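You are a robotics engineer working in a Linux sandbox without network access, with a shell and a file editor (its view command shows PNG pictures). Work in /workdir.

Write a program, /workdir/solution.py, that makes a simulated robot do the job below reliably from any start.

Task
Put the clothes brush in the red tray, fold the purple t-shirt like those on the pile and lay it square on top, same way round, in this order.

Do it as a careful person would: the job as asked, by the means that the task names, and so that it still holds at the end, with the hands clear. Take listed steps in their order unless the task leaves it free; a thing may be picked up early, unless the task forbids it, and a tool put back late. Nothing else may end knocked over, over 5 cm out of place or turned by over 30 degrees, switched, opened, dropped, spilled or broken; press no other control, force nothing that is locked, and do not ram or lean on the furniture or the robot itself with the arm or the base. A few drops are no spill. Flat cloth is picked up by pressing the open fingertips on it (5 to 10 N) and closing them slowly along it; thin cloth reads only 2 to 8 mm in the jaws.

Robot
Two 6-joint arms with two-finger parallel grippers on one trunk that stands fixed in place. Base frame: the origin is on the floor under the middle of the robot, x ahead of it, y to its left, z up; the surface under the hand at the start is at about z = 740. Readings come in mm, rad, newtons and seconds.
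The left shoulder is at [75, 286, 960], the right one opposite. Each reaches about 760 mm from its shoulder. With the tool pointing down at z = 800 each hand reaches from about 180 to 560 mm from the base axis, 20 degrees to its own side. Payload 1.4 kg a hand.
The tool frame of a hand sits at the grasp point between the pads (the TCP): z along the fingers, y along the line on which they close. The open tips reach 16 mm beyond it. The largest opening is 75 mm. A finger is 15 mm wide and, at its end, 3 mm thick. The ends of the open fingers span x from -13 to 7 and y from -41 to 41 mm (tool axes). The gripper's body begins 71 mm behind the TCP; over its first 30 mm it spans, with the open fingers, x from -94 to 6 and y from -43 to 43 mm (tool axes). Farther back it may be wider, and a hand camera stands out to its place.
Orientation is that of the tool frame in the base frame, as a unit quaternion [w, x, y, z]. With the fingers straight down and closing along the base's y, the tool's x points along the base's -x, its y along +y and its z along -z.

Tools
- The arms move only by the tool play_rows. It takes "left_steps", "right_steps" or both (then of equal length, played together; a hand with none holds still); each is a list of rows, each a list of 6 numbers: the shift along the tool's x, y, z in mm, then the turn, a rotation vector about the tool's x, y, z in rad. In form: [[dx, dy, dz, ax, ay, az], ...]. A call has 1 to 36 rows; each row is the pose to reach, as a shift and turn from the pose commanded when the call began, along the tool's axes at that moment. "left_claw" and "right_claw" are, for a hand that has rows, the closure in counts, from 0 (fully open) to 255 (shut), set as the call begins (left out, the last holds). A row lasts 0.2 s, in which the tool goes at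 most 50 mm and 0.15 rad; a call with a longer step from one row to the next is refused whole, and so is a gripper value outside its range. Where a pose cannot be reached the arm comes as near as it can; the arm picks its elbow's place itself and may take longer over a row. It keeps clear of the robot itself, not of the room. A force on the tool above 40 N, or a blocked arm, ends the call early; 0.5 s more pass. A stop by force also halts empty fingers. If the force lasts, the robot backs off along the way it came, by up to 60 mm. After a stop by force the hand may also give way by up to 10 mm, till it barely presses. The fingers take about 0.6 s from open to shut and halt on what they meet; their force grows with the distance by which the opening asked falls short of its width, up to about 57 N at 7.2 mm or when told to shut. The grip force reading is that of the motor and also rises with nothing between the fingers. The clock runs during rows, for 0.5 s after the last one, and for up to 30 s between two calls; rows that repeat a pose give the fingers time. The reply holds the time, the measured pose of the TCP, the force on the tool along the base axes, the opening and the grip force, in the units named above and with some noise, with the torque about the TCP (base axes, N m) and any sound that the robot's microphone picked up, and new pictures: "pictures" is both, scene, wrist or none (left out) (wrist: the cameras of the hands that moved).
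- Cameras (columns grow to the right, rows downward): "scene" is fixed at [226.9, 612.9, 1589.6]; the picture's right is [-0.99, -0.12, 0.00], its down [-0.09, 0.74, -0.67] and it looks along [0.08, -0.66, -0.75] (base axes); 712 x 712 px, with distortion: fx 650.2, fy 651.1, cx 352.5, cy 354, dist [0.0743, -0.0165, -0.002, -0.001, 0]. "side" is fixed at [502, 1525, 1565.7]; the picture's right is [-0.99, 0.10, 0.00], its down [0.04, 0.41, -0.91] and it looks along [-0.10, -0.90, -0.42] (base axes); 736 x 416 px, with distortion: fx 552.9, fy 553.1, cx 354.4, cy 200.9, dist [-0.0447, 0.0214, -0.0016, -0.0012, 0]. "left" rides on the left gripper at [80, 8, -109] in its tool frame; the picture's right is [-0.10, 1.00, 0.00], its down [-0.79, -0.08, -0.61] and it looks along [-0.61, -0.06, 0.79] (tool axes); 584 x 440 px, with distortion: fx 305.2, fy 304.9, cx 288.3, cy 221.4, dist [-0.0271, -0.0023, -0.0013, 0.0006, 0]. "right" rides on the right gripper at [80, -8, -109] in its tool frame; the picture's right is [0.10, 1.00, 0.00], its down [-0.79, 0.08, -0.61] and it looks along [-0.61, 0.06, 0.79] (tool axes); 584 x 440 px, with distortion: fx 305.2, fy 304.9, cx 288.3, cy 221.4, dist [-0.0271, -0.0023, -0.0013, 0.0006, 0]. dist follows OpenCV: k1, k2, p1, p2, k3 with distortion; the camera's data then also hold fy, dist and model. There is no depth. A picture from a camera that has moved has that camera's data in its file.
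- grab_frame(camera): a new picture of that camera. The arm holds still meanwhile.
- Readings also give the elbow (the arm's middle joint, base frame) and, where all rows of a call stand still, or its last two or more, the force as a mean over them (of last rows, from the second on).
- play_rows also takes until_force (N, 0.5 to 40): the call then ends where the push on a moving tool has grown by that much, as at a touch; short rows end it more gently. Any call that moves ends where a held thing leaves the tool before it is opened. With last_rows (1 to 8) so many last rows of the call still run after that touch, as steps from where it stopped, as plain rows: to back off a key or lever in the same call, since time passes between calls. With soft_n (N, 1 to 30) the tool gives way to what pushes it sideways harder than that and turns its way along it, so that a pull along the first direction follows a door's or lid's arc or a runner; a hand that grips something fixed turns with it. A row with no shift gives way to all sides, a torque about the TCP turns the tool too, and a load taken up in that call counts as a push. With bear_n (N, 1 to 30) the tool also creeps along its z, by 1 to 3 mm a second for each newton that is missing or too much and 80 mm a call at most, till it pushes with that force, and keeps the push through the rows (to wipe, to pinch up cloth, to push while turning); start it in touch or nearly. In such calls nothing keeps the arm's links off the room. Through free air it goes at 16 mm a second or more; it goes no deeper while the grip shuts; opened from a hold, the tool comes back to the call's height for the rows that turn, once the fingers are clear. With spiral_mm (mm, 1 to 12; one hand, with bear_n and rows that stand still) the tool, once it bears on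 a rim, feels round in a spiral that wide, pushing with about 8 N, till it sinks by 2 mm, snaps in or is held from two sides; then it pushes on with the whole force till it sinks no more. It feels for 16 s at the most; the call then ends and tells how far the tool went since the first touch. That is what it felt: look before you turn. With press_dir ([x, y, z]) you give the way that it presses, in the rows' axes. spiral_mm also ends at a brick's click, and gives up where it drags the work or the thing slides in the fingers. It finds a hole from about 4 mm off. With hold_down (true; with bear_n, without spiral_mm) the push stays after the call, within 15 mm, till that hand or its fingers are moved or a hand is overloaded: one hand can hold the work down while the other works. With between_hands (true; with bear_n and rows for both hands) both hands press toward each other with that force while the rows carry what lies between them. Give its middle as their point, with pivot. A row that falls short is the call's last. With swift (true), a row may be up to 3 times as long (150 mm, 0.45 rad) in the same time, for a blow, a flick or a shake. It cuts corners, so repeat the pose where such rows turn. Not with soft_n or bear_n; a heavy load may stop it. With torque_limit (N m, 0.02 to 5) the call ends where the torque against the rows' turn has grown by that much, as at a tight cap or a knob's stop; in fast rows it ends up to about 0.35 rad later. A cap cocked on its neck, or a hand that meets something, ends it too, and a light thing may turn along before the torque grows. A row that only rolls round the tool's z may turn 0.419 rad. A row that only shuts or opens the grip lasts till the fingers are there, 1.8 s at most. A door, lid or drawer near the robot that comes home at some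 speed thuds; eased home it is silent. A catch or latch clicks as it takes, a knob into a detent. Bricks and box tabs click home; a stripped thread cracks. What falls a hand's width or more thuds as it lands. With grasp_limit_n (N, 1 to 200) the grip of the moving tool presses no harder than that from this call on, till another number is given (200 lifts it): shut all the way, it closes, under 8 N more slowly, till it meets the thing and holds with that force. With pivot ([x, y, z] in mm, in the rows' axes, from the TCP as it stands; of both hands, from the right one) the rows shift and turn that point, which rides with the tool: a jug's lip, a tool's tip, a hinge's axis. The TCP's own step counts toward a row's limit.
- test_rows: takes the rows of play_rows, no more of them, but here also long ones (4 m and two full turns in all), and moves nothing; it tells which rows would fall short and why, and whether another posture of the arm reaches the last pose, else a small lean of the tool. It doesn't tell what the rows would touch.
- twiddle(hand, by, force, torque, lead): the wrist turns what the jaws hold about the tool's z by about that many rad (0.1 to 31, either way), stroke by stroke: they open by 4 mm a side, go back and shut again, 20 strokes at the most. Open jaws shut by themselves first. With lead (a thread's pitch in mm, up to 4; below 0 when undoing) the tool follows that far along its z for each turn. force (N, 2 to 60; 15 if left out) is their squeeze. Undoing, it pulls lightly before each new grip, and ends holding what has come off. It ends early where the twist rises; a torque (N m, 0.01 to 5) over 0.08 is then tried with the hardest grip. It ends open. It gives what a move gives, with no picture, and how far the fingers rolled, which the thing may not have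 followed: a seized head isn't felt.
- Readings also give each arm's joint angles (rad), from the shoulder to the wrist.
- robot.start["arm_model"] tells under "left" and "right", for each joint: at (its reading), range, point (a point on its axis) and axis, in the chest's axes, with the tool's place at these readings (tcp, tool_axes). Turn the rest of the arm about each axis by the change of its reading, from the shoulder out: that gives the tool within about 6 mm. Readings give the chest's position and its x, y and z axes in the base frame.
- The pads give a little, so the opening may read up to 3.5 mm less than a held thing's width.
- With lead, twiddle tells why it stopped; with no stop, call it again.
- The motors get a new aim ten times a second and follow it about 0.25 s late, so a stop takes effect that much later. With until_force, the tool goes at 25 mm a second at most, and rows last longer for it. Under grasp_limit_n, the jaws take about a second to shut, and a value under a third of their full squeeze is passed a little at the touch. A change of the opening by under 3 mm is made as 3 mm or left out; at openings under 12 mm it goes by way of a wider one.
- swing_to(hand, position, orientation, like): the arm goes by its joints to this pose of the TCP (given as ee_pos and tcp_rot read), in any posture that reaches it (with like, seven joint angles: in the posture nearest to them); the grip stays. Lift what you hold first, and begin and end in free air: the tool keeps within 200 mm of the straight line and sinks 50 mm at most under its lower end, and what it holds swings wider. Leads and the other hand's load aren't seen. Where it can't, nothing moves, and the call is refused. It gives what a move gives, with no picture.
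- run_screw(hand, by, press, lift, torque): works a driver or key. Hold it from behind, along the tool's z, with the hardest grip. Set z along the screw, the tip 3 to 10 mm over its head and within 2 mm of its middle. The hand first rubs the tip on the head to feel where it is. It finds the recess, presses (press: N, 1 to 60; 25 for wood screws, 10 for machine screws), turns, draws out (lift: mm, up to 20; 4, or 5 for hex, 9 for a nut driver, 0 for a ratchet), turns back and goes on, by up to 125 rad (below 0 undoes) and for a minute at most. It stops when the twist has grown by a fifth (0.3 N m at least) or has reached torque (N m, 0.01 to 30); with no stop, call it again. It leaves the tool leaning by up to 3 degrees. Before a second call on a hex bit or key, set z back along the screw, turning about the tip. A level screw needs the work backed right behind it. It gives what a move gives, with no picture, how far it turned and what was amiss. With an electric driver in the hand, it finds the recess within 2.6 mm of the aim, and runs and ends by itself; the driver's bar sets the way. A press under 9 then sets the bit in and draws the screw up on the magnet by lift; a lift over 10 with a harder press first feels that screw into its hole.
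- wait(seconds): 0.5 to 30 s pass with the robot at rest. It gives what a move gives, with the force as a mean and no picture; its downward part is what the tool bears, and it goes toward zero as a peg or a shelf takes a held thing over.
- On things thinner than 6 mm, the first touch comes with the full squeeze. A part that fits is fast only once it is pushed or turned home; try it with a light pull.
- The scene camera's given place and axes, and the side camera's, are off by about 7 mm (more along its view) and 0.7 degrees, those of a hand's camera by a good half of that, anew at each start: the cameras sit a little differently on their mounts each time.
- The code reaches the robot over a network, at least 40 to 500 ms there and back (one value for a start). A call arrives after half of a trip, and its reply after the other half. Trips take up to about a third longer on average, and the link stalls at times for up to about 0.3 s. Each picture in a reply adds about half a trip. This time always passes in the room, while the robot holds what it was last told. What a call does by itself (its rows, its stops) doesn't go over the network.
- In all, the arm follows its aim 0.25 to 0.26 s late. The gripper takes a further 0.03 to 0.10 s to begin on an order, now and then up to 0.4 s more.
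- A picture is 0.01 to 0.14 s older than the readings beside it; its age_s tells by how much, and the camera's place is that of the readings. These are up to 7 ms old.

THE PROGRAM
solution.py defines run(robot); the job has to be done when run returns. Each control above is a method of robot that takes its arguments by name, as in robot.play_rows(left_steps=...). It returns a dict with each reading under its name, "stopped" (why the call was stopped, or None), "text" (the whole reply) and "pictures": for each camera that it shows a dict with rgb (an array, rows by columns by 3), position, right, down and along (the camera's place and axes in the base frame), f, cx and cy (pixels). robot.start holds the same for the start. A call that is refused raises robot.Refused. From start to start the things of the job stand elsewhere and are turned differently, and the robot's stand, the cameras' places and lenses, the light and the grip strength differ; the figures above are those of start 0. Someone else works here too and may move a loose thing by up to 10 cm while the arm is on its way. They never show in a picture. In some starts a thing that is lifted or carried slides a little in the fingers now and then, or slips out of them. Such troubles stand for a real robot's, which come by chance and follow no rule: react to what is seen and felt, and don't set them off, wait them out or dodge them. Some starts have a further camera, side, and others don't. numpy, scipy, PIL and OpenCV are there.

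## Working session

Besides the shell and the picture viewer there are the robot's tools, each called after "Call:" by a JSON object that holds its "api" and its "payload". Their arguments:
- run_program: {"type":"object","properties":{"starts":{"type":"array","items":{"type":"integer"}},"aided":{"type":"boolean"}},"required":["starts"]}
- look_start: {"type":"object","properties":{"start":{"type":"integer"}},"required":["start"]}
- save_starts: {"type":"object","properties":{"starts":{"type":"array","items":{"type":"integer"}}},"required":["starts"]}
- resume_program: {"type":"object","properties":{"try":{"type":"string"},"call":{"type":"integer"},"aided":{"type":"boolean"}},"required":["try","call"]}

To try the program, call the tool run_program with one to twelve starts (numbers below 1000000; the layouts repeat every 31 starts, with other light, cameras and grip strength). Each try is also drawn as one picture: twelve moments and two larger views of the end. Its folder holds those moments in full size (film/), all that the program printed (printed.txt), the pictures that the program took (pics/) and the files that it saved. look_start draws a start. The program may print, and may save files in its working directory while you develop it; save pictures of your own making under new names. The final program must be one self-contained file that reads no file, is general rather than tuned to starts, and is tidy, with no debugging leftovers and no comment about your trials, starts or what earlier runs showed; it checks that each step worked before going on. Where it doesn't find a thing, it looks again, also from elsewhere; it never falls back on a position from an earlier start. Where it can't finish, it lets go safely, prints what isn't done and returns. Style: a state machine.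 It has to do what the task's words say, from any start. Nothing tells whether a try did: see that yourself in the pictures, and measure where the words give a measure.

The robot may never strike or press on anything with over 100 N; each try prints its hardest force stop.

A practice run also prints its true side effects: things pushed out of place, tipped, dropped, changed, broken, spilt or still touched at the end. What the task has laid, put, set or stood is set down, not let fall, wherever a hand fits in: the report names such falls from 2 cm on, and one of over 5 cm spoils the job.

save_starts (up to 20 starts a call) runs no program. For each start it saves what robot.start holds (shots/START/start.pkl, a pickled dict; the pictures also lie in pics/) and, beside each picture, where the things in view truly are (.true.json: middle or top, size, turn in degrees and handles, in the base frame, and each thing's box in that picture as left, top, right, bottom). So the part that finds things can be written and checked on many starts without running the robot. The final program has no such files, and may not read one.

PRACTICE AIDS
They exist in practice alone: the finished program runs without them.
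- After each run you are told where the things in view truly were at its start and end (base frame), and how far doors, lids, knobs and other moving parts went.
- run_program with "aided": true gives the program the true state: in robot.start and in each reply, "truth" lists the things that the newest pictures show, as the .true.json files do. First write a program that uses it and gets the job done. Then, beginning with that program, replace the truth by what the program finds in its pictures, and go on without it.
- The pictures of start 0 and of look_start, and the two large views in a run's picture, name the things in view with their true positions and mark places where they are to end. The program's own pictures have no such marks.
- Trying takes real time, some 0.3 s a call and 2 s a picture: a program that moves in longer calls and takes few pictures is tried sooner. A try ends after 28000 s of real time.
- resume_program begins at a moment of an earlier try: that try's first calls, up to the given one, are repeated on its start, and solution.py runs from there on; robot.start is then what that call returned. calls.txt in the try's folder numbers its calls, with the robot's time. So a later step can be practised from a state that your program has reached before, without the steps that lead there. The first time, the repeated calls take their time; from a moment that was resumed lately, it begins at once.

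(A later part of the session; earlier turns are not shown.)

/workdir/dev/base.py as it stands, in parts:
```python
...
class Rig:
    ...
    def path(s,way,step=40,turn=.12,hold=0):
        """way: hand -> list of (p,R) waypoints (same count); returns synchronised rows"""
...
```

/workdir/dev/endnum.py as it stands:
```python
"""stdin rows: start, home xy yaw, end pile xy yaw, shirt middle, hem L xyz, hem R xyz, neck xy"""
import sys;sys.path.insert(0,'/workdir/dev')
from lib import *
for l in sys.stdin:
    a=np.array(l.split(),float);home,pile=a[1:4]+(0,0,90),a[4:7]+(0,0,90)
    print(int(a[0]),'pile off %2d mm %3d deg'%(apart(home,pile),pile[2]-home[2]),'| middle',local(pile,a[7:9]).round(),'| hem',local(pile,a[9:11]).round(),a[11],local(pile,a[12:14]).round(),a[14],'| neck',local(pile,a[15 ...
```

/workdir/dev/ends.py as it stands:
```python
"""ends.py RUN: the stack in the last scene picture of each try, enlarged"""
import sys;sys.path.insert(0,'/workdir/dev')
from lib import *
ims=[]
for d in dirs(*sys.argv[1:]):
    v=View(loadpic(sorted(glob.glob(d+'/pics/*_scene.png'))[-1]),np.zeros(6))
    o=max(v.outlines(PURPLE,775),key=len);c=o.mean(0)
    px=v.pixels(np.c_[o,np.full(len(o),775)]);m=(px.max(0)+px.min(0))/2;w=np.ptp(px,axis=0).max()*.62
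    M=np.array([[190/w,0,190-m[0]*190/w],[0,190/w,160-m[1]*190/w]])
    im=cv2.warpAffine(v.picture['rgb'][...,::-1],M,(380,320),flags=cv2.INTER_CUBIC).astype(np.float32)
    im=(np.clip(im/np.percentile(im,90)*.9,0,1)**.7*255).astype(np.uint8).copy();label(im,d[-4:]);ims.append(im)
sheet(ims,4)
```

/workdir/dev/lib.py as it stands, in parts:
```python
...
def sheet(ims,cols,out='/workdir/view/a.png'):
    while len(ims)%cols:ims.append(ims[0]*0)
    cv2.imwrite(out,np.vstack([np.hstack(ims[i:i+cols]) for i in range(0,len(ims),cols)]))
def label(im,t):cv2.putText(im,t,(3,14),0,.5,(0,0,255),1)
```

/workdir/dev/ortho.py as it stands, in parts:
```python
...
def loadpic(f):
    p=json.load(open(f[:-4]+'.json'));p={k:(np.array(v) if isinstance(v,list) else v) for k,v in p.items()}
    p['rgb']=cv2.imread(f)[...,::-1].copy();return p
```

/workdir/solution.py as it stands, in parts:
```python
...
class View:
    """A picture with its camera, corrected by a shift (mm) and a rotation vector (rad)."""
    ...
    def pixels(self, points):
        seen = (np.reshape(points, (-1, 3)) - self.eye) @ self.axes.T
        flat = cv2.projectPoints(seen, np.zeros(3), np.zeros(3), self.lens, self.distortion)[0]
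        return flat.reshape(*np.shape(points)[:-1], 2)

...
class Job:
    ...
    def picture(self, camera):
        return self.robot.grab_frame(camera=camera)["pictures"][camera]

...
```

```bash
cd /workdir; python3 - <<'E'
import sys;sys.path.insert(0,'/workdir/dev')
from lib import *
d='runs/071_start5074'
ims=[]
for n in ('037','039','044'):
    v=View(loadpic(f'{d}/pics/{n}_scene.png'),np.zeros(6))
    m=v.pixels(np.array([[680,-385,790.]]))[0];w=90
    M=np.array([[190/w,0,190-m[0]*190/w],[0,190/w,190-m[1]*190/w]])
    im=cv2.warpAffine(v.picture['rgb'][...,::-1],M,(380,380),flags=cv2.INTER_CUBIC).copy();label(im,n);ims.append(im)
sheet(ims,3)
E
sed -n 36,46p runs/071_start5074/calls.txt | cut -c1-160; cmp solution.py runs/071_start5083/solution.py && echo same; python3 -m pyflakes solution.py 2>&1 | head; grep -n "#" solution.py | grep -v -- "-----"; grep -n "print(" solution.py; cat src/2*
```

```text
36 61.8 s grab_frame
37 66.7 s play_rows
38 66.8 s grab_frame
39 67.1 s grab_frame
40 68.7 s play_rows
41 70.2 s play_rows
42 71.5 s play_rows
43 76.3 s play_rows
44 77.8 s play_rows
45 78.8 s play_rows
46 80.5 s play_rows
same
python3.13: No module named pyflakes
743:# By the side folded first, then by side: the crease's distance from the middle at shoulder and hem.
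1326:                print(f"while letting go: {trouble}")
1338:                print(f"{state.__name__}: {trouble}")
1348:        print("Not done: " + "; ".join(undone) if undone else "Done.")


# ---------------------------------------------------------------- sight

PURPLE, RED, WOOD = 43.0, -4.0, -52.0
WORK_AREA = np.array([[150.0, -780.0], [900.0, 640.0]])


def prism(length, width, corner, heights):
    """Vertices of an upright block with rounded corners."""
    ring = [np.array([np.sign(c) * (length / 2 - corner), np.sign(s) * (width / 2 - corner)])
            + corner * np.array([c, s])
            for c, s in ((np.cos(a), np.sin(a)) for a in np.radians(np.arange(11.25, 360, 22.5)))]
    return np.array([[*point, z] for z in heights for point in ring])


BRUSH = prism(130, 44, 20, (TABLE + 15, BRUSH_TOP + 1))
TRAY = prism(190, 110, 0, (TABLE, TABLE + 28))
PILE = prism(227, 201, 38, (TABLE + 8, PILE_TOP - 3)) @ turn("z", 1.5) + (-1.6, -0.7, 0)
STACK = np.r_[PILE, prism(230, 203, 30, (PILE_TOP + 19,)) + (-6, 0, 0)]
FINGERS = np.array([(x, side * y, z) for xs, y, z in (((6, -6), 2, 16), ((7, -34), 11, -29))
                    for x in xs for side in (1, -1)], float)
NECK = 484.0
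HALF_SHIRT = [(0, 182), (293, 183), (279, 219), (378, 280), (388, 273), (460, 146),
              (490, 74), (502, 59), (488, 38), (NECK, 0)]
STRIP_WIDTH = 176.0
HALF_STRIP = [(0, STRIP_WIDTH / 2 - 6), (470, STRIP_WIDTH / 2 + 6)] + HALF_SHIRT[-4:]


def garment(left, right):
    """A flat outline from its two halves, each given from the hem to the neck."""
    return np.array([(u, v, CLOTH) for u, v in left] + [(u, -v, CLOTH) for u, v in right[-2::-1]])


SHIRT = garment(HALF_SHIRT, HALF_SHIRT)
ONE_SIDE_FOLDED = {1: garment(HALF_STRIP, HALF_SHIRT), -1: garment(HALF_SHIRT, HALF_STRIP)}
STRIP = garment(HALF_STRIP, HALF_STRIP)


def evenly(polygon):
    """Points 4 mm apart along a polygon's edge."""
    ring = np.r_[polygon, polygon[:1]]
    run = np.r_[0, np.cumsum(np.linalg.norm(np.diff(ring, axis=0), axis=1))]
    marks = np.arange(0, min(run[-1], 8000), 4.0)
    return np.c_[np.interp(marks, run, ring[:, 0]), np.interp(marks, run, ring[:, 1])]


def gaps_to(polygon, points):
    """Distance of each point from the edge of a polygon."""
    edges = np.roll(polygon, -1, axis=0) - polygon
    offsets = points[:, None] - polygon
    share = np.clip((offsets * edges).sum(2) / ((edges ** 2).sum(1) + 1e-9), 0, 1)
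    return np.linalg.norm(offsets - share[..., None] * edges, axis=2).min(1)


class View:
    """A picture with its camera, corrected by a shift (mm) and a rotation vector (rad)."""

    def __init__(self, picture, correction):
        self.picture = picture
        self.eye = np.asarray(picture["position"]) + correction[:3]
        self.axes = Rotation.from_rotvec(correction[3:]).apply(
            np.array([picture["right"], picture["down"], picture["along"]]))
        self.lens = np.array([[picture["f"], 0, picture["cx"]],
                              [0, picture.get("fy", picture["f"]), picture["cy"]], [0, 0, 1.0]])
        self.distortion = np.asarray(picture.get("dist", np.zeros(5)), float)
        self.tint = None

    def pixels(self, points):
        seen = (np.reshape(points, (-1, 3)) - self.eye) @ self.axes.T
        flat = cv2.projectPoints(seen, np.zeros(3), np.zeros(3), self.lens, self.distortion)[0]
        return flat.reshape(*np.shape(points)[:-1], 2)

    def onto(self, pixels, height):
        """Where the rays through these pixels meet a level plane."""
        flat = cv2.undistortPoints(np.reshape(pixels, (-1, 1, 2)).astype(float),
                                   self.lens, self.distortion)[:, 0]
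        rays = np.c_[flat, np.ones(len(flat))] @ self.axes
        return self.eye[:2] + rays[:, :2] * (height - self.eye[2]) / np.minimum(rays[:, 2:], -1e-3)

    def sample(self, layer, points):
        where = self.pixels(points).astype(np.float32)
        return cv2.remap(layer, where[..., 0], where[..., 1], cv2.INTER_LINEAR)

    def strength(self, hue):
        """How strongly each pixel has this hue, taking the table's colour as grey."""
        if self.tint is None:
            light = np.log(cv2.GaussianBlur(self.picture["rgb"].astype(np.float32), (0, 0), 0.7) + 6)
            light[..., ::2] -= light[..., 1:2]
            grid = np.stack(np.meshgrid(np.arange(200, 800, 15.0), np.arange(-650, 550, 15.0), TABLE), -1)
            table = self.sample(light, grid[:, :, 0]).reshape(-1, 3)
            table = table[(table[:, 1] > 3.5) & (np.hypot(table[:, 0], table[:, 2]) < 0.22)]
            grey = np.median(table[table[:, 1] >= np.median(table[:, 1])], axis=0) if len(table) > 30 else 0
            self.tint = (light - grey)[..., ::2]
        axes = turn("z", hue)[:2, :2].astype(np.float32)
        along, aside = np.moveaxis(self.tint @ axes, -1, 0)
        return along * (abs(aside) < 0.4 * along)

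    def outlines(self, hue, height):
        """The outlines of this hue in the work area, as points 4 mm apart at a height."""
        mask = (self.strength(hue) > 0.22).astype(np.uint8)
        mask = cv2.morphologyEx(mask, cv2.MORPH_OPEN, np.ones((3, 3), np.uint8))
        mask = cv2.resize(mask, None, fx=2, fy=2, interpolation=cv2.INTER_NEAREST)
        found = []
        for contour in cv2.findContours(mask, cv2.RETR_EXTERNAL, cv2.CHAIN_APPROX_NONE)[0]:
            if len(contour) < 100:
                continue
            points = self.onto(contour[:, 0] / 2 - 0.25, height)
            points = cv2.blur(np.r_[points[-4:], points, points[:4]], (1, 9))[4:-4]
            middle = points.mean(0)
            if np.all(middle > WORK_AREA[0]) and np.all(middle < WORK_AREA[1]):
                found.append(evenly(points))
        return found

    def silhouette(self, shape, spot, height):
        """The outline that a shape at a spot shows, cast onto a level plane."""
        points = shape @ turn("z", spot[2]).T + [spot[0], spot[1], 0]
        scale = (self.eye[2] - height) / (self.eye[2] - points[:, 2:])
        cast = self.eye[:2] + (points[:, :2] - self.eye[:2]) * scale
        if np.ptp(shape[:, 2]) == 0:
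            return cast
        return cast[cv2.convexHull(cast.astype(np.float32), returnPoints=False)[:, 0]]

    def in_frame(self, points, height):
        where = self.pixels(np.c_[points, np.full(len(points), height)])
        return np.all((where > 3) & (where < np.array(self.picture["rgb"].shape[1::-1]) - 4), axis=1)

    def match(self, shape, outline, height, guess):
        """Fit a shape to an outline; gives the spot and the share of its edge that bears it out."""
        spot = np.asarray(guess, float)
        soft = not any(shape is crisp for crisp in (BRUSH, TRAY, SHIRT))
        for slack in (15.0, 7.0 if soft and shape is not PILE else 3.0):
            spot = spot + least_squares(
                lambda step: gaps_to(self.silhouette(shape, spot + step, height), outline), np.zeros(3),
                loss="cauchy", f_scale=slack, xtol=1e-2, ftol=1e-3, max_nfev=25).x
        edge = evenly(self.silhouette(shape, spot, height))
        shown = edge[self.in_frame(edge, height)]
        met = cKDTree(outline).query(shown)[0] < (12 if soft else 7)
        return spot, met.sum() / max(len(shown), 0.55 * len(edge))

    def find(self, shape, hue, need, hint=None):
        """The spot of a thing of known shape and hue, or None if too little of its edge shows."""
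        height = shape[:, 2].mean()
        full = cv2.contourArea(cv2.convexHull(shape[:, :2].astype(np.float32)))
        best = None
        for outline in self.outlines(hue, height):
            moments = cv2.moments(outline.astype(np.float32))
            guesses = [] if hint is None or cKDTree(outline).query(hint[:2])[0] > 250 else [hint]
            whole = self.in_frame(outline, height)
            if 0.3 * full < moments["m00"] < 2.2 * full:
                middle = np.array([moments["m10"], moments["m01"]]) / moments["m00"]
                heading = bearing((moments["mu20"] - moments["mu02"], 2 * moments["mu11"])) / 2
                guess = np.r_[middle - 0.8 * shape[:, :2].mean(0), 0 if hue == PURPLE else heading]
                guesses.append(guess)
                if not whole.all():
                    guesses.append(guess + np.r_[0.5 * (outline[~whole].mean(0) - middle), 0])
            for guess in guesses if whole.sum() > 20 else ():
                spot, share = self.match(shape, outline[whole], height, guess)
                if share > need:
                    best, need = spot, share
        return best

    def cloth_edges(self):
        """Points on the edges of all purple cloth, as if it lay flat on the table."""
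        outlines = [points[self.in_frame(points, CLOTH)] for points in self.outlines(PURPLE, CLOTH)]
        return np.concatenate(outlines or [np.zeros((0, 2))])

    def measure_open_side(self, shirt, side):
        """The shirt's spot from the collar and the side that still lies flat."""
        edge = self.cloth_edges()
        near = gaps_to(self.silhouette(SHIRT, shirt, CLOTH), edge) < 40
        edge = edge[near & (side * local(shirt, edge)[:, 1] > -30)]
        if len(edge) < 100:
            return shirt
        spot = self.match(SHIRT, edge, CLOTH, shirt)[0]
        return np.r_[at(shirt, 0, local(shirt, spot)[1]), spot[2]]

    def measure_strip(self, strip):
        """The folded strip's spot and mean width, from its two flanks and its two ends."""
        edge = self.cloth_edges()
        parallax = (self.eye[:2] - edge) / (self.eye[2] - CLOTH)
        half_thickness = 4 + np.clip(local(strip, edge)[:, :1], 0, NECK) / 60
        u, v = local(strip, edge + half_thickness * parallax).T
        flanks = []
        for side in (1, -1):
            flank = abs(side * v - STRIP_WIDTH / 2) < 36
            bands = {mark: side * v[flank & (abs(u - mark) < 15)] for mark in range(35, 440, 25)}
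            marks = [(mark, side * np.percentile(band, 25)) for mark, band in bands.items() if len(band) > 3]
            if len(marks) < 5:
                return strip, STRIP_WIDTH
            flanks.append(np.polyfit(*np.transpose(marks), 1))
        slope, aside = np.mean(flanks, axis=0)
        u, v = local(strip, edge + 3 * parallax).T
        ends = [u[(abs(u - end) < 25) & (abs(v) < half)] - end for end, half in ((6, 70), (NECK - 5, 30))]
        ends = [np.median(end) for end in ends if len(end) > 8] or [0]
        hem_hidden = ends[0] - ends[-1] > 11
        ahead = ends[-1] if hem_hidden else np.mean(ends)
        return (np.r_[at(strip, ahead, aside), strip[2] + bearing((1, slope))],
                np.polyval(flanks[0] - flanks[1], NECK / 2))

    def overhang(self, shape, spot):
        """How far purple cloth shows beyond a shape at a spot."""
        height = shape[:, 2].mean()
        edge = self.silhouette(shape, spot, height).astype(np.float32)
        return max((-cv2.pointPolygonTest(edge, (float(x), float(y)), True)
                    for outline in self.outlines(PURPLE, height) for x, y in outline), default=np.inf)

    def shows_shift(self, earlier, shape, hue, spot):
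        """Whether the thing's hue shows near its spot where an earlier view had none."""
        height, ticks = shape[:, 2].mean(), np.arange(-260.0, 261.0, 4)
        middle = at(spot, *shape[:, :2].mean(0))
        grid = np.stack(np.meshgrid(middle[0] + ticks, middle[1] + ticks, height), -1)[:, :, 0]
        before = cv2.dilate(earlier.sample(earlier.strength(hue), grid), np.ones((5, 5), np.uint8))
        new = (self.sample(self.strength(hue), grid) > 0.3) & (before < 0.2)
        points = grid[cv2.erode(new.astype(np.uint8), np.ones((2, 2), np.uint8)) > 0][:, :2]
        edge = self.silhouette(shape, spot, height).astype(np.float32)
        outside = [-cv2.pointPolygonTest(edge, (float(x), float(y)), True) for x, y in points]
        return sum(6 < gap < 110 for gap in outside) > 12

    def find_fingertips(self, pose):
        """The pixel of the shut fingers' end in front of the shirt, or None."""
        tip, search, size = tip_of(pose), 38, 17
        sight = (tip - self.eye) / np.linalg.norm(tip - self.eye)
        across = np.cross(sight, UP) / np.linalg.norm(np.cross(sight, UP))
        plane = np.array([across, np.cross(sight, across)])
        ticks = np.arange(-search - size, search + size + 1.0)
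        purple = self.sample(self.strength(PURPLE), tip + np.stack(np.meshgrid(ticks, ticks), -1) @ plane)
        wedge = np.zeros((2 * size + 1,) * 2, np.float32)
        corners = (FINGERS - TIP) @ pose[1].T @ plane.T + size
        cv2.fillConvexPoly(wedge, cv2.convexHull(np.round(corners * 16).astype(np.int32)), 1.0, shift=4)
        if np.mean(purple > 0.3) < 0.2:
            return None
        cover = np.clip((0.9 - purple / np.median(purple[purple > 0.3])) / 0.35, 0, 1).astype(np.float32)
        misfit = cv2.matchTemplate(cover, cv2.GaussianBlur(wedge, (0, 0), 1.5), cv2.TM_SQDIFF) / wedge.size
        least, _, where, _ = cv2.minMaxLoc(misfit)
        return self.pixels(tip + (np.array(where) - search) @ plane) if least < 0.04 else None


def hand_camera(picture, hand, reading, wrist_error, offset):
    """The view of a hand's camera, from where it truly is when the arm reads this pose."""
    rotation = wrist_axes(hand, reading) @ wrist_error
    swing = np.cross(rotation, picture["position"] - tip_of(reading))
    return View(picture, np.r_[tip_error(hand, reading, wrist_error) + offset + swing, rotation])


def measure_wrist(picture, hand, reading, shirt):
    """How far the wrist's joints lie from their readings (rad), by the flat shirt's edge; or None."""
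    view = View(picture, np.zeros(6))
    edge = view.silhouette(SHIRT, shirt, CLOTH)
    seen = max(view.outlines(PURPLE, CLOTH), key=len, default=None)
    if seen is None:
        return None
    pixels = view.pixels(np.c_[seen, np.full(len(seen), CLOTH)])
    aside, below = (pixels - view.pixels(tip_of(reading))).T / picture["f"]
    nearness = 250 / np.linalg.norm(np.c_[seen, np.full(len(seen), CLOTH)] - view.eye, axis=1)
    beside_fingers = below < 1.3 * abs(aside) - 0.08
    usable = beside_fingers & view.in_frame(seen, CLOTH) & (nearness ** 2 * gaps_to(edge, seen) < 110)
    pixels, nearness = pixels[usable][::2], nearness[usable][::2]
    if len(pixels) < 80:
        return None
    spread = np.r_[np.full(3, np.radians(2.5)), 18, 18, 6]

    def misfit(values):
        trial = hand_camera(picture, hand, reading, *np.split(values * spread, 2))
        return np.r_[3 * values, nearness * gaps_to(edge, trial.onto(pixels, CLOTH))]

    def fit(values):
        for slack in (10, 3):
            result = least_squares(misfit, values, loss="cauchy", f_scale=slack, xtol=1e-3, ftol=1e-4)
            values = result.x
        return result

    fits = [fit(np.r_[tilt, np.zeros(4)]) for tilt in itertools.product((0, -1.5, 1.5), repeat=2)]
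    values = min(fits, key=lambda result: result.cost).x
    return (values * spread)[:3] if np.mean(misfit(values)[6:] < 3) > 0.75 and max(abs(values)) < 4.2 else None


def showing_pose(hand, point, eye):
    """A pose with the fingertips on the cloth, turned so that the camera sees them."""
    def merit(option):
        pose = option[0]
        return min(sight_clearance(eye, tip_of(pose), hand, pose)[0], 45) - option[1]

    angles = itertools.product(range(-60, 61, 30), range(-15, 31, 15), range(-24, 25, 12))
    options = [(tips_at(point, CLOTH, facing(azimuth(hand, point) + swing, lean, roll)),
                0.3 * (abs(lean) + abs(roll)) + 0.03 * abs(swing)) for swing, lean, roll in angles]
    return max((option for option in options if leeway(hand, option[0], (-15, 80)) > 6
                and (option[0][0] + option[0][1] @ HAND_CAMERA)[0] > 200), key=merit)[0]


def hem_viewpoint(hand, shirt, height):
    """A pose from which the hand's camera sees the whole hem and both flanks of the flat shirt."""
    poses = [tips_at(at(shirt, 40, SIDE[hand] * v), TABLE + height, facing(SIDE[hand] * 17, -10))
             for v in range(-60, 100, 12)]
    return next((pose for pose in poses if leeway(hand, pose) > 4), poses[-1])


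def reconcile(touches):
    """The camera's correction and each hand's level offset that best explain where fingertips were seen."""
    spread = np.r_[np.full(3, 6.0), np.full(3, np.radians(0.45)), np.full(4, 1.5)]

    def unpack(values):
        values = values * spread
        return values[:6], dict(zip(HANDS, values[6:].reshape(2, 2)))

    def misfit(values):
        correction, offsets = unpack(values)
        gaps = [View(picture, correction).onto(pixel, CLOTH + 4)[0] - tip[:2] - offsets[hand]
                for hand, picture, pixel, tip in touches]
        return np.r_[values, np.ravel(gaps) / 1.5]

    return unpack(least_squares(misfit, np.zeros(10), loss="soft_l1", f_scale=2).x)
```

View /workdir/view/a.png

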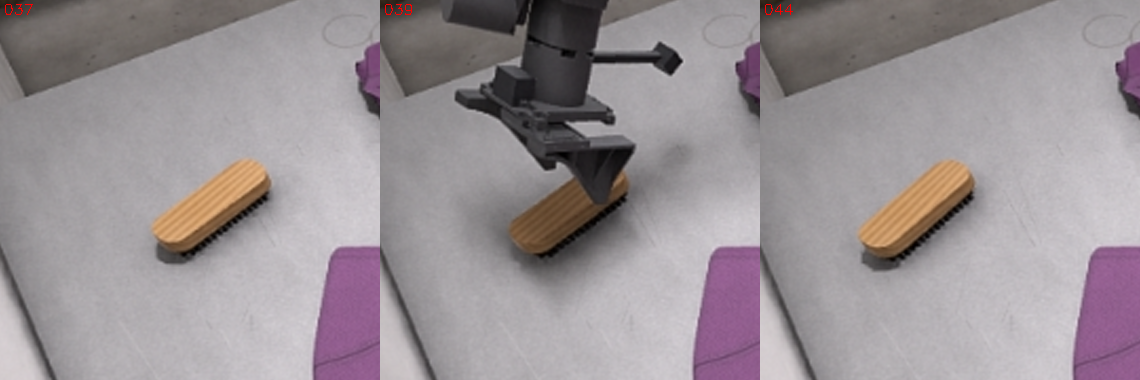

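Call:
{"api": "run_program", "payload": {"starts": [5084,5085,5086,5087,5088,5089,5090,5091,5092,5093,5094,5095]}}

```text
start 5084: the program ran to its end; ended at 265 s after 130 calls; force stops 0; side effects: none; picture: runs/072_start5084/film.png
truly, at the start (base frame, mm): clothes brush middle [711.0, -438.0, 757.0], turned -27.0 degrees; red tray top [315.0, 295.0, 744.0], turned -90.0 degrees; purple t-shirt middle [444.0, -40.0, 742.0], its own corners (two of the hem, then the upper outer ends) [[184.0, 142.0, 742.0], [184.0, -222.0, 743.0], [571.0, -315.0, 743.0], [571.0, 234.0, 743.0]], the middle of its top edge [668.0, -40.0, 742.0], 100% lying open; folded purple t-shirt middle [428.0, -477.0, 771.0], turned -96.0 degrees; red tray middle [315.0, 295.0, 754.0], turned -90.0 degrees; folded purple t-shirt middle [425.0, -478.0, 750.0], turned -99.0 degrees
truly, at the end (base frame, mm): clothes brush middle [318.0, 298.0, 761.0], turned -89.0 degrees; red tray top [315.0, 295.0, 744.0], turned -90.0 degrees; purple t-shirt middle [419.0, -467.0, 794.0], its own corners (two of the hem, then the upper outer ends) [[546.0, -400.0, 787.0], [517.0, -509.0, 791.0], [495.0, -420.0, 801.0], [472.0, -510.0, 796.0]], the middle of its top edge [538.0, -497.0, 783.0], 27% lying open; folded purple t-shirt middle [429.0, -464.0, 771.0], turned -99.0 degrees; folded purple t-shirt middle [425.0, -475.0, 750.0], turned -99.0 degrees; red tray middle [315.0, 295.0, 754.0], turned -90.0 degrees
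Done.

start 5085: the program ran to its end; ended at 233 s after 121 calls; force stops 0; side effects: none; picture: runs/072_start5085/film.png
truly, at the start (base frame, mm): clothes brush middle [625.0, -345.0, 757.0], turned 123.0 degrees; red tray top [315.0, 445.0, 744.0], turned -90.0 degrees; purple t-shirt middle [444.0, 110.0, 742.0], its own corners (two of the hem, then the upper outer ends) [[184.0, 292.0, 742.0], [184.0, -72.0, 743.0], [571.0, -165.0, 743.0], [571.0, 384.0, 743.0]], the middle of its top edge [668.0, 110.0, 742.0], 100% lying open; folded purple t-shirt middle [356.0, -301.0, 771.0], turned -107.0 degrees; folded purple t-shirt middle [355.0, -299.0, 750.0], turned -109.0 degrees; red tray middle [315.0, 445.0, 754.0], turned -90.0 degrees
truly, at the end (base frame, mm): clothes brush middle [314.0, 446.0, 761.0], turned 90.0 degrees; red tray top [315.0, 445.0, 744.0], turned -90.0 degrees; purple t-shirt middle [348.0, -297.0, 794.0], its own corners (two of the hem, then the upper outer ends) [[455.0, -323.0, 786.0], [441.0, -356.0, 786.0], [424.0, -279.0, 797.0], [391.0, -371.0, 804.0]], the middle of its top edge [468.0, -327.0, 782.0], 26% lying open; red tray middle [315.0, 445.0, 754.0], turned -90.0 degrees; folded purple t-shirt middle [355.0, -293.0, 771.0], turned -108.0 degrees; folded purple t-shirt middle [351.0, -296.0, 750.0], turned -111.0 degrees
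Done.

start 5086: the program ran to its end; ended at 246 s after 123 calls; force stops 0; side effects: none; picture: runs/072_start5086/film.png
truly, at the start (base frame, mm): clothes brush middle [612.0, -432.0, 757.0], turned -29.0 degrees; red tray top [315.0, 295.0, 744.0], turned -90.0 degrees; purple t-shirt middle [444.0, -40.0, 742.0], its own corners (two of the hem, then the upper outer ends) [[184.0, 142.0, 742.0], [184.0, -222.0, 743.0], [571.0, -315.0, 743.0], [571.0, 234.0, 743.0]], the middle of its top edge [668.0, -40.0, 742.0], 100% lying open; folded purple t-shirt middle [348.0, -462.0, 771.0], turned -90.0 degrees; folded purple t-shirt middle [345.0, -459.0, 750.0], turned -92.0 degrees; red tray middle [315.0, 295.0, 754.0], turned -90.0 degrees
truly, at the end (base frame, mm): clothes brush middle [318.0, 294.0, 761.0], turned -89.0 degrees; red tray top [315.0, 295.0, 744.0], turned -90.0 degrees; purple t-shirt middle [340.0, -454.0, 793.0], its own corners (two of the hem, then the upper outer ends) [[457.0, -403.0, 786.0], [445.0, -517.0, 788.0], [404.0, -414.0, 798.0], [405.0, -462.0, 787.0]], the middle of its top edge [464.0, -466.0, 783.0], 29% lying open; folded purple t-shirt middle [350.0, -449.0, 771.0], turned -93.0 degrees; folded purple t-shirt middle [347.0, -456.0, 750.0], turned -94.0 degrees; red tray middle [315.0, 295.0, 754.0], turned -90.0 degrees
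Done.

start 5087: the program ran to its end; ended at 231 s after 124 calls; force stops 0; side effects: none; picture: runs/072_start5087/film.png
truly, at the start (base frame, mm): clothes brush middle [574.0, -418.0, 757.0], turned 133.0 degrees; red tray top [315.0, 295.0, 744.0], turned -90.0 degrees; purple t-shirt middle [444.0, -40.0, 742.0], its own corners (two of the hem, then the upper outer ends) [[184.0, 142.0, 742.0], [184.0, -222.0, 743.0], [571.0, -315.0, 743.0], [571.0, 234.0, 743.0]], the middle of its top edge [668.0, -40.0, 742.0], 100% lying open; red tray middle [315.0, 295.0, 754.0], turned -90.0 degrees; folded purple t-shirt middle [342.0, -473.0, 771.0], turned -92.0 degrees; folded purple t-shirt middle [339.0, -471.0, 750.0], turned -94.0 degrees
truly, at the end (base frame, mm): clothes brush middle [314.0, 292.0, 761.0], turned 91.0 degrees; red tray top [315.0, 295.0, 744.0], turned -90.0 degrees; purple t-shirt middle [338.0, -464.0, 793.0], its own corners (two of the hem, then the upper outer ends) [[449.0, -436.0, 785.0], [444.0, -521.0, 787.0], [395.0, -426.0, 802.0], [402.0, -497.0, 787.0]], the middle of its top edge [460.0, -484.0, 783.0], 27% lying open; folded purple t-shirt middle [343.0, -461.0, 771.0], turned -94.0 degrees; folded purple t-shirt middle [340.0, -469.0, 750.0], turned -95.0 degrees; red tray middle [315.0, 295.0, 754.0], turned -90.0 degrees
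Done.

start 5088: the program ran to its end; ended at 254 s after 129 calls; force stops 0; side effects: none; picture: runs/072_start5088/film.png
truly, at the start (base frame, mm): clothes brush middle [733.0, -397.0, 757.0], turned 52.0 degrees; red tray top [315.0, 295.0, 744.0], turned -90.0 degrees; purple t-shirt middle [444.0, -40.0, 742.0], its own corners (two of the hem, then the upper outer ends) [[184.0, 142.0, 742.0], [184.0, -222.0, 743.0], [571.0, -315.0, 743.0], [571.0, 234.0, 743.0]], the middle of its top edge [668.0, -40.0, 742.0], 100% lying open; folded purple t-shirt middle [336.0, -460.0, 771.0], turned -90.0 degrees; folded purple t-shirt middle [333.0, -457.0, 750.0], turned -93.0 degrees; red tray middle [315.0, 295.0, 754.0], turned -90.0 degrees
truly, at the end (base frame, mm): clothes brush middle [312.0, 291.0, 761.0], turned 90.0 degrees; red tray top [315.0, 295.0, 744.0], turned -90.0 degrees; purple t-shirt middle [326.0, -452.0, 793.0], its own corners (two of the hem, then the upper outer ends) [[439.0, -439.0, 786.0], [416.0, -466.0, 802.0], [397.0, -414.0, 797.0], [387.0, -480.0, 791.0]], the middle of its top edge [445.0, -468.0, 783.0], 27% lying open; folded purple t-shirt middle [336.0, -447.0, 771.0], turned -93.0 degrees; folded purple t-shirt middle [332.0, -454.0, 750.0], turned -93.0 degrees; red tray middle [315.0, 295.0, 754.0], turned -90.0 degrees
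pass_brush: the brush has been moved
Done.

start 5089: the program ran to its end; ended at 285 s after 143 calls; force stops 0; side effects: none; picture: runs/072_start5089/film.png
truly, at the start (base frame, mm): clothes brush middle [711.0, -270.0, 757.0], turned -105.0 degrees; red tray top [315.0, 445.0, 744.0], turned -90.0 degrees; purple t-shirt middle [444.0, 110.0, 742.0], its own corners (two of the hem, then the upper outer ends) [[184.0, 292.0, 742.0], [184.0, -72.0, 743.0], [571.0, -165.0, 743.0], [571.0, 384.0, 743.0]], the middle of its top edge [668.0, 110.0, 742.0], 100% lying open; folded purple t-shirt middle [394.0, -299.0, 771.0], turned -80.0 degrees; folded purple t-shirt middle [394.0, -289.0, 750.0], turned -83.0 degrees; red tray middle [315.0, 445.0, 754.0], turned -90.0 degrees
truly, at the end (base frame, mm): clothes brush middle [322.0, 453.0, 761.0], turned -90.0 degrees; red tray top [315.0, 445.0, 744.0], turned -90.0 degrees; purple t-shirt middle [383.0, -292.0, 793.0], its own corners (two of the hem, then the upper outer ends) [[469.0, -267.0, 797.0], [497.0, -285.0, 786.0], [460.0, -260.0, 794.0], [458.0, -325.0, 803.0]], the middle of its top edge [498.0, -276.0, 788.0], 27% lying open; red tray middle [315.0, 445.0, 754.0], turned -90.0 degrees; folded purple t-shirt middle [395.0, -286.0, 771.0], turned -81.0 degrees; folded purple t-shirt middle [397.0, -283.0, 750.0], turned -84.0 degrees
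brush_to_tray: the move was stopped: stopped in row 3 (left hand): the held thing left the tool; the commanded pose is now the measured one
brush_to_tray: the move was stopped: stopped in row 3 (left hand): the held thing left the tool; the commanded pose is now the measured one
Done.

start 5090: the program ran to its end; ended at 267 s after 140 calls; force stops 0; side effects: none; picture: runs/072_start5090/film.png
truly, at the start (base frame, mm): clothes brush middle [733.0, -392.0, 757.0], turned -43.0 degrees; red tray top [315.0, 295.0, 744.0], turned -90.0 degrees; purple t-shirt middle [444.0, -40.0, 742.0], its own corners (two of the hem, then the upper outer ends) [[184.0, 142.0, 742.0], [184.0, -222.0, 743.0], [571.0, -315.0, 743.0], [571.0, 234.0, 743.0]], the middle of its top edge [668.0, -40.0, 742.0], 100% lying open; folded purple t-shirt middle [350.0, -420.0, 771.0], turned -99.0 degrees; folded purple t-shirt middle [348.0, -424.0, 750.0], turned -102.0 degrees; red tray middle [315.0, 295.0, 754.0], turned -90.0 degrees
truly, at the end (base frame, mm): clothes brush middle [318.0, 295.0, 761.0], turned -89.0 degrees; red tray top [315.0, 295.0, 744.0], turned -90.0 degrees; purple t-shirt middle [348.0, -398.0, 795.0], its own corners (two of the hem, then the upper outer ends) [[464.0, -373.0, 786.0], [438.0, -443.0, 785.0], [420.0, -353.0, 803.0], [409.0, -444.0, 803.0]], the middle of its top edge [470.0, -422.0, 783.0], 27% lying open; folded purple t-shirt middle [352.0, -411.0, 771.0], turned -101.0 degrees; folded purple t-shirt middle [349.0, -419.0, 750.0], turned -103.0 degrees; red tray middle [315.0, 295.0, 754.0], turned -90.0 degrees
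Done.

start 5091: the program ran to its end; ended at 249 s after 121 calls; force stops 0; side effects: none; picture: runs/072_start5091/film.png
truly, at the start (base frame, mm): clothes brush middle [715.0, -313.0, 757.0], turned 26.0 degrees; red tray top [315.0, 395.0, 744.0], turned -90.0 degrees; purple t-shirt middle [444.0, 60.0, 742.0], its own corners (two of the hem, then the upper outer ends) [[184.0, 242.0, 742.0], [184.0, -122.0, 743.0], [571.0, -214.0, 743.0], [571.0, 334.0, 743.0]], the middle of its top edge [668.0, 60.0, 742.0], 100% lying open; folded purple t-shirt middle [359.0, -349.0, 771.0], turned -87.0 degrees; folded purple t-shirt middle [357.0, -344.0, 750.0], turned -90.0 degrees; red tray middle [315.0, 395.0, 754.0], turned -90.0 degrees
truly, at the end (base frame, mm): clothes brush middle [312.0, 388.0, 761.0], turned 90.0 degrees; red tray top [315.0, 395.0, 744.0], turned -90.0 degrees; purple t-shirt middle [355.0, -334.0, 796.0], its own corners (two of the hem, then the upper outer ends) [[459.0, -326.0, 794.0], [452.0, -359.0, 786.0], [413.0, -282.0, 794.0], [421.0, -387.0, 806.0]], the middle of its top edge [477.0, -330.0, 782.0], 26% lying open; red tray middle [315.0, 395.0, 754.0], turned -90.0 degrees; folded purple t-shirt middle [361.0, -330.0, 771.0], turned -90.0 degrees; folded purple t-shirt middle [358.0, -334.0, 750.0], turned -91.0 degrees
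Done.

start 5092: the program ran to its end; ended at 252 s after 131 calls; force stops 0; side effects: none; picture: runs/072_start5092/film.png
truly, at the start (base frame, mm): clothes brush middle [720.0, -383.0, 757.0], turned -91.0 degrees; red tray top [365.0, 395.0, 744.0], turned -90.0 degrees; purple t-shirt middle [494.0, 60.0, 742.0], its own corners (two of the hem, then the upper outer ends) [[234.0, 242.0, 742.0], [234.0, -122.0, 743.0], [621.0, -215.0, 743.0], [621.0, 334.0, 743.0]], the middle of its top edge [718.0, 60.0, 742.0], 100% lying open; folded purple t-shirt middle [452.0, -374.0, 771.0], turned -76.0 degrees; folded purple t-shirt middle [451.0, -364.0, 750.0], turned -78.0 degrees; red tray middle [365.0, 395.0, 754.0], turned -90.0 degrees
truly, at the end (base frame, mm): clothes brush middle [362.0, 397.0, 761.0], turned -92.0 degrees; red tray top [365.0, 395.0, 744.0], turned -90.0 degrees; purple t-shirt middle [437.0, -370.0, 794.0], its own corners (two of the hem, then the upper outer ends) [[546.0, -315.0, 791.0], [568.0, -387.0, 791.0], [486.0, -307.0, 794.0], [502.0, -398.0, 801.0]], the middle of its top edge [555.0, -357.0, 785.0], 26% lying open; red tray middle [365.0, 395.0, 754.0], turned -90.0 degrees; folded purple t-shirt middle [447.0, -366.0, 771.0], turned -79.0 degrees; folded purple t-shirt middle [450.0, -363.0, 750.0], turned -81.0 degrees
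Done.

start 5093: the program ran to its end; ended at 260 s after 122 calls; force stops 0; side effects: none; picture: runs/072_start5093/film.png
truly, at the start (base frame, mm): clothes brush middle [736.0, -230.0, 757.0], turned 73.0 degrees; red tray top [315.0, 445.0, 744.0], turned -90.0 degrees; purple t-shirt middle [444.0, 110.0, 742.0], its own corners (two of the hem, then the upper outer ends) [[184.0, 292.0, 742.0], [184.0, -72.0, 743.0], [571.0, -165.0, 743.0], [571.0, 384.0, 743.0]], the middle of its top edge [668.0, 110.0, 742.0], 100% lying open; folded purple t-shirt middle [341.0, -323.0, 771.0], turned -80.0 degrees; folded purple t-shirt middle [340.0, -313.0, 750.0], turned -82.0 degrees; red tray middle [315.0, 445.0, 754.0], turned -90.0 degrees
truly, at the end (base frame, mm): clothes brush middle [312.0, 445.0, 761.0], turned 90.0 degrees; red tray top [315.0, 445.0, 744.0], turned -90.0 degrees; purple t-shirt middle [334.0, -319.0, 794.0], its own corners (two of the hem, then the upper outer ends) [[446.0, -236.0, 786.0], [451.0, -335.0, 791.0], [386.0, -262.0, 797.0], [400.0, -344.0, 802.0]], the middle of its top edge [447.0, -298.0, 787.0], 26% lying open; red tray middle [315.0, 445.0, 754.0], turned -90.0 degrees; folded purple t-shirt middle [342.0, -316.0, 771.0], turned -82.0 degrees; folded purple t-shirt middle [341.0, -314.0, 750.0], turned -83.0 degrees
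Done.

start 5094: the program ran to its end; ended at 269 s after 123 calls; force stops 0; side effects: none; picture: runs/072_start5094/film.png
truly, at the start (base frame, mm): clothes brush middle [643.0, -463.0, 757.0], turned -122.0 degrees; red tray top [315.0, 345.0, 744.0], turned -90.0 degrees; purple t-shirt middle [444.0, 10.0, 742.0], its own corners (two of the hem, then the upper outer ends) [[184.0, 192.0, 742.0], [184.0, -172.0, 743.0], [571.0, -265.0, 743.0], [571.0, 284.0, 743.0]], the middle of its top edge [668.0, 10.0, 742.0], 100% lying open; folded purple t-shirt middle [325.0, -393.0, 771.0], turned -90.0 degrees; folded purple t-shirt middle [322.0, -390.0, 750.0], turned -92.0 degrees; red tray middle [315.0, 345.0, 754.0], turned -90.0 degrees
truly, at the end (base frame, mm): clothes brush middle [321.0, 346.0, 761.0], turned -90.0 degrees; red tray top [315.0, 345.0, 744.0], turned -90.0 degrees; purple t-shirt middle [318.0, -377.0, 794.0], its own corners (two of the hem, then the upper outer ends) [[421.0, -349.0, 798.0], [425.0, -410.0, 791.0], [379.0, -321.0, 799.0], [394.0, -413.0, 792.0]], the middle of its top edge [437.0, -389.0, 784.0], 26% lying open; folded purple t-shirt middle [325.0, -381.0, 771.0], turned -92.0 degrees; folded purple t-shirt middle [321.0, -388.0, 750.0], turned -94.0 degrees; red tray middle [315.0, 345.0, 754.0], turned -90.0 degrees
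Done.

start 5095: the program ran to its end; ended at 243 s after 131 calls; force stops 0; side effects: none; picture: runs/072_start5095/film.png
truly, at the start (base frame, mm): clothes brush middle [647.0, -310.0, 757.0], turned -99.0 degrees; red tray top [365.0, 395.0, 744.0], turned -90.0 degrees; purple t-shirt middle [494.0, 60.0, 742.0], its own corners (two of the hem, then the upper outer ends) [[234.0, 242.0, 742.0], [234.0, -122.0, 743.0], [621.0, -215.0, 743.0], [621.0, 334.0, 743.0]], the middle of its top edge [718.0, 60.0, 742.0], 100% lying open; folded purple t-shirt middle [389.0, -374.0, 771.0], turned -93.0 degrees; folded purple t-shirt middle [386.0, -373.0, 750.0], turned -96.0 degrees; red tray middle [365.0, 395.0, 754.0], turned -90.0 degrees
truly, at the end (base frame, mm): clothes brush middle [369.0, 389.0, 761.0], turned -91.0 degrees; red tray top [365.0, 395.0, 744.0], turned -90.0 degrees; purple t-shirt middle [382.0, -365.0, 793.0], its own corners (two of the hem, then the upper outer ends) [[471.0, -364.0, 807.0], [483.0, -389.0, 798.0], [461.0, -335.0, 791.0], [442.0, -421.0, 804.0]], the middle of its top edge [498.0, -386.0, 786.0], 27% lying open; red tray middle [365.0, 395.0, 754.0], turned -90.0 degrees; folded purple t-shirt middle [389.0, -362.0, 771.0], turned -95.0 degrees; folded purple t-shirt middle [385.0, -370.0, 750.0], turned -97.0 degrees
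Done.
```

```bash
cd /workdir; python3 dev/ends.py 072; python3 dev/endnum.py <<E
5084 428 -477 -96 429 -464 -99 419 -467 546 -400 787 517 -509 791 538 -497
5085 356 -301 -107 355 -293 -108 348 -297 455 -323 786 441 -356 786 468 -327
5086 348 -462 -90 350 -449 -93 340 -454 457 -403 786 445 -517 788 464 -466
5087 342 -473 -92 343 -461 -94 338 -464 449 -436 785 444 -521 787 460 -484
5088 336 -460 -90 336 -447 -93 326 -452 439 -439 786 416 -466 802 445 -468
5089 394 -299 -80 395 -286 -81 383 -292 469 -267 797 497 -285 786 498 -276
5090 350 -420 -99 352 -411 -101 348 -398 464 -373 786 438 -443 785 470 -422
5091 359 -349 -87 361 -330 -90 355 -334 459 -326 794 452 -359 786 477 -330
5092 452 -374 -76 447 -366 -79 437 -370 546 -315 791 568 -387 791 555 -357
5093 341 -323 -80 342 -316 -82 334 -319 446 -236 786 451 -335 791 447 -298
5094 325 -393 -90 325 -381 -92 318 -377 421 -349 798 425 -410 791 437 -389
5095 389 -374 -93 389 -362 -95 382 -365 471 -364 807 483 -389 798 498 -386
E
cmp solution.py dev/clean_071.py && echo unchanged
```

```text
5084 pile off 13 mm  -3 deg | middle [-9. -5.] | hem [106.  82.] 787.0 [ 94. -31.] 791.0 | neck [113. -16.]
5085 pile off  8 mm  -1 deg | middle [-5. -6.] | hem [104.   2.] 786.0 [101. -33.] 786.0 | neck [118.   3.]
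5086 pile off 13 mm  -3 deg | middle [-10.  -6.] | hem [104.  52.] 786.0 [ 98. -63.] 788.0 | neck [115. -11.]
5087 pile off 12 mm  -2 deg | middle [-5. -3.] | hem [104.  32.] 785.0 [105. -53.] 787.0 | neck [118. -15.]
5088 pile off 13 mm  -3 deg | middle [-10.  -6.] | hem [102.  13.] 786.0 [ 81. -15.] 802.0 | neck [110. -15.]
5089 pile off 13 mm  -1 deg | middle [-13.  -4.] | hem [76.  7.] 797.0 [101. -15.] 786.0 | neck [103.  -6.]
5090 pile off  9 mm  -2 deg | middle [-6. 12.] | hem [103.  59.] 786.0 [ 91. -15.] 785.0 | neck [118.  12.]
5091 pile off 19 mm  -3 deg | middle [-6. -4.] | hem [98.  4.] 794.0 [ 91. -29.] 786.0 | neck [116.   0.]
5092 pile off  9 mm  -3 deg | middle [-11.  -2.] | hem [107.  31.] 791.0 [115. -44.] 791.0 | neck [108. -12.]
5093 pile off  7 mm  -2 deg | middle [-8. -2.] | hem [114.  65.] 786.0 [105. -34.] 791.0 | neck [106.   3.]
5094 pile off 12 mm  -2 deg | middle [-7.  4.] | hem [95. 35.] 798.0 [101. -25.] 791.0 | neck [112.  -4.]
5095 pile off 12 mm  -2 deg | middle [-7. -4.] | hem [82.  5.] 807.0 [ 96. -19.] 798.0 | neck [111. -14.]
unchanged
```

View /workdir/view/a.png

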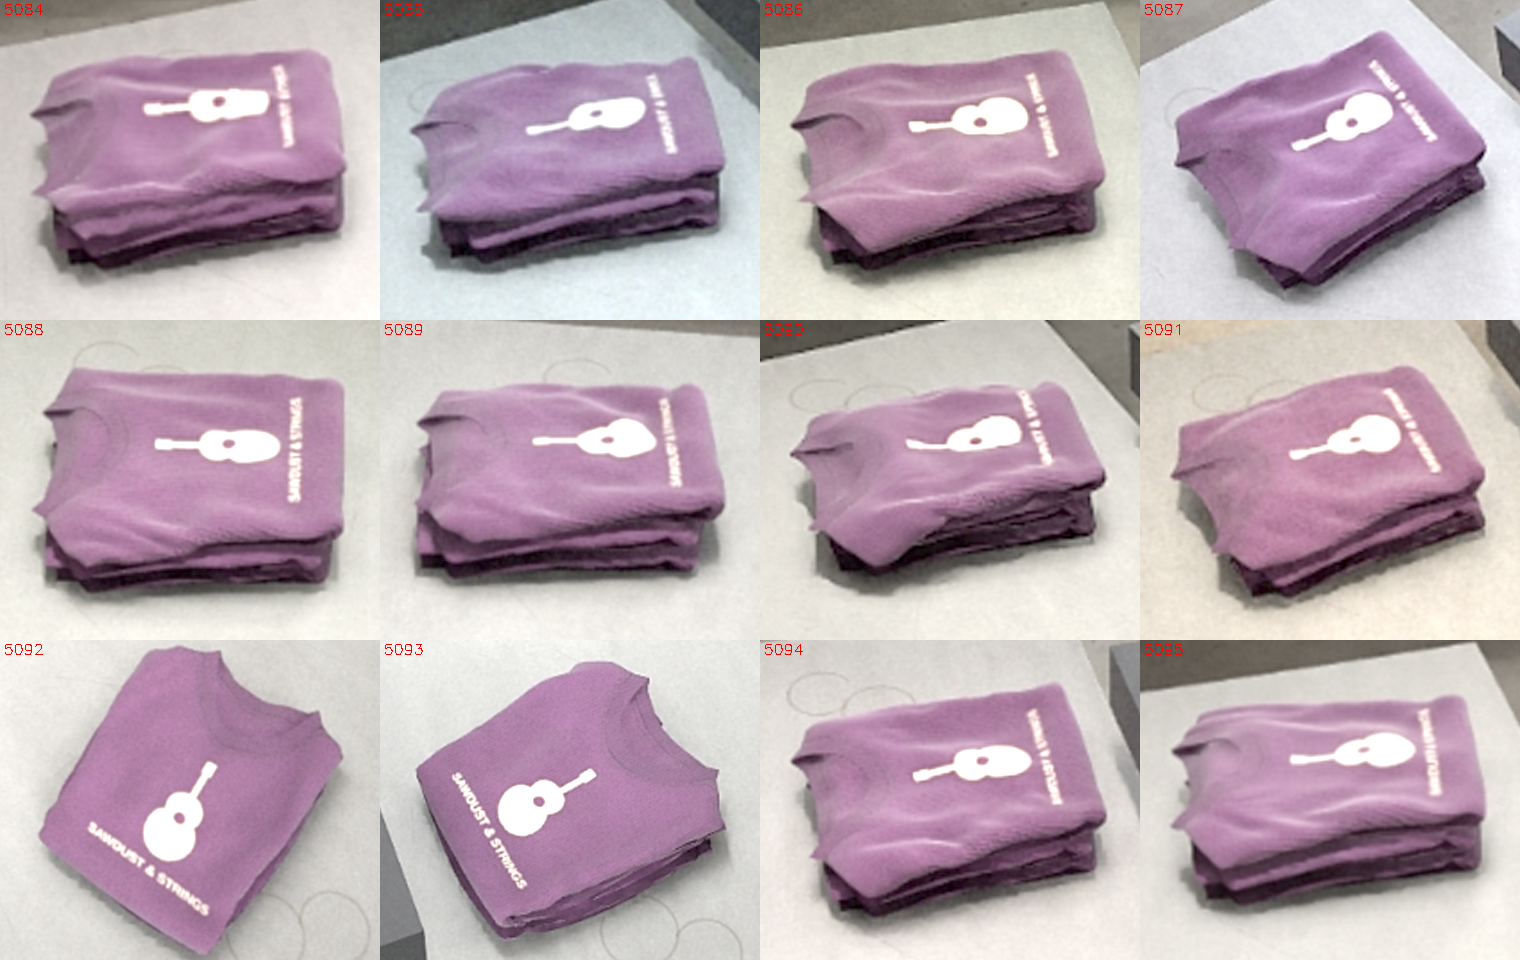

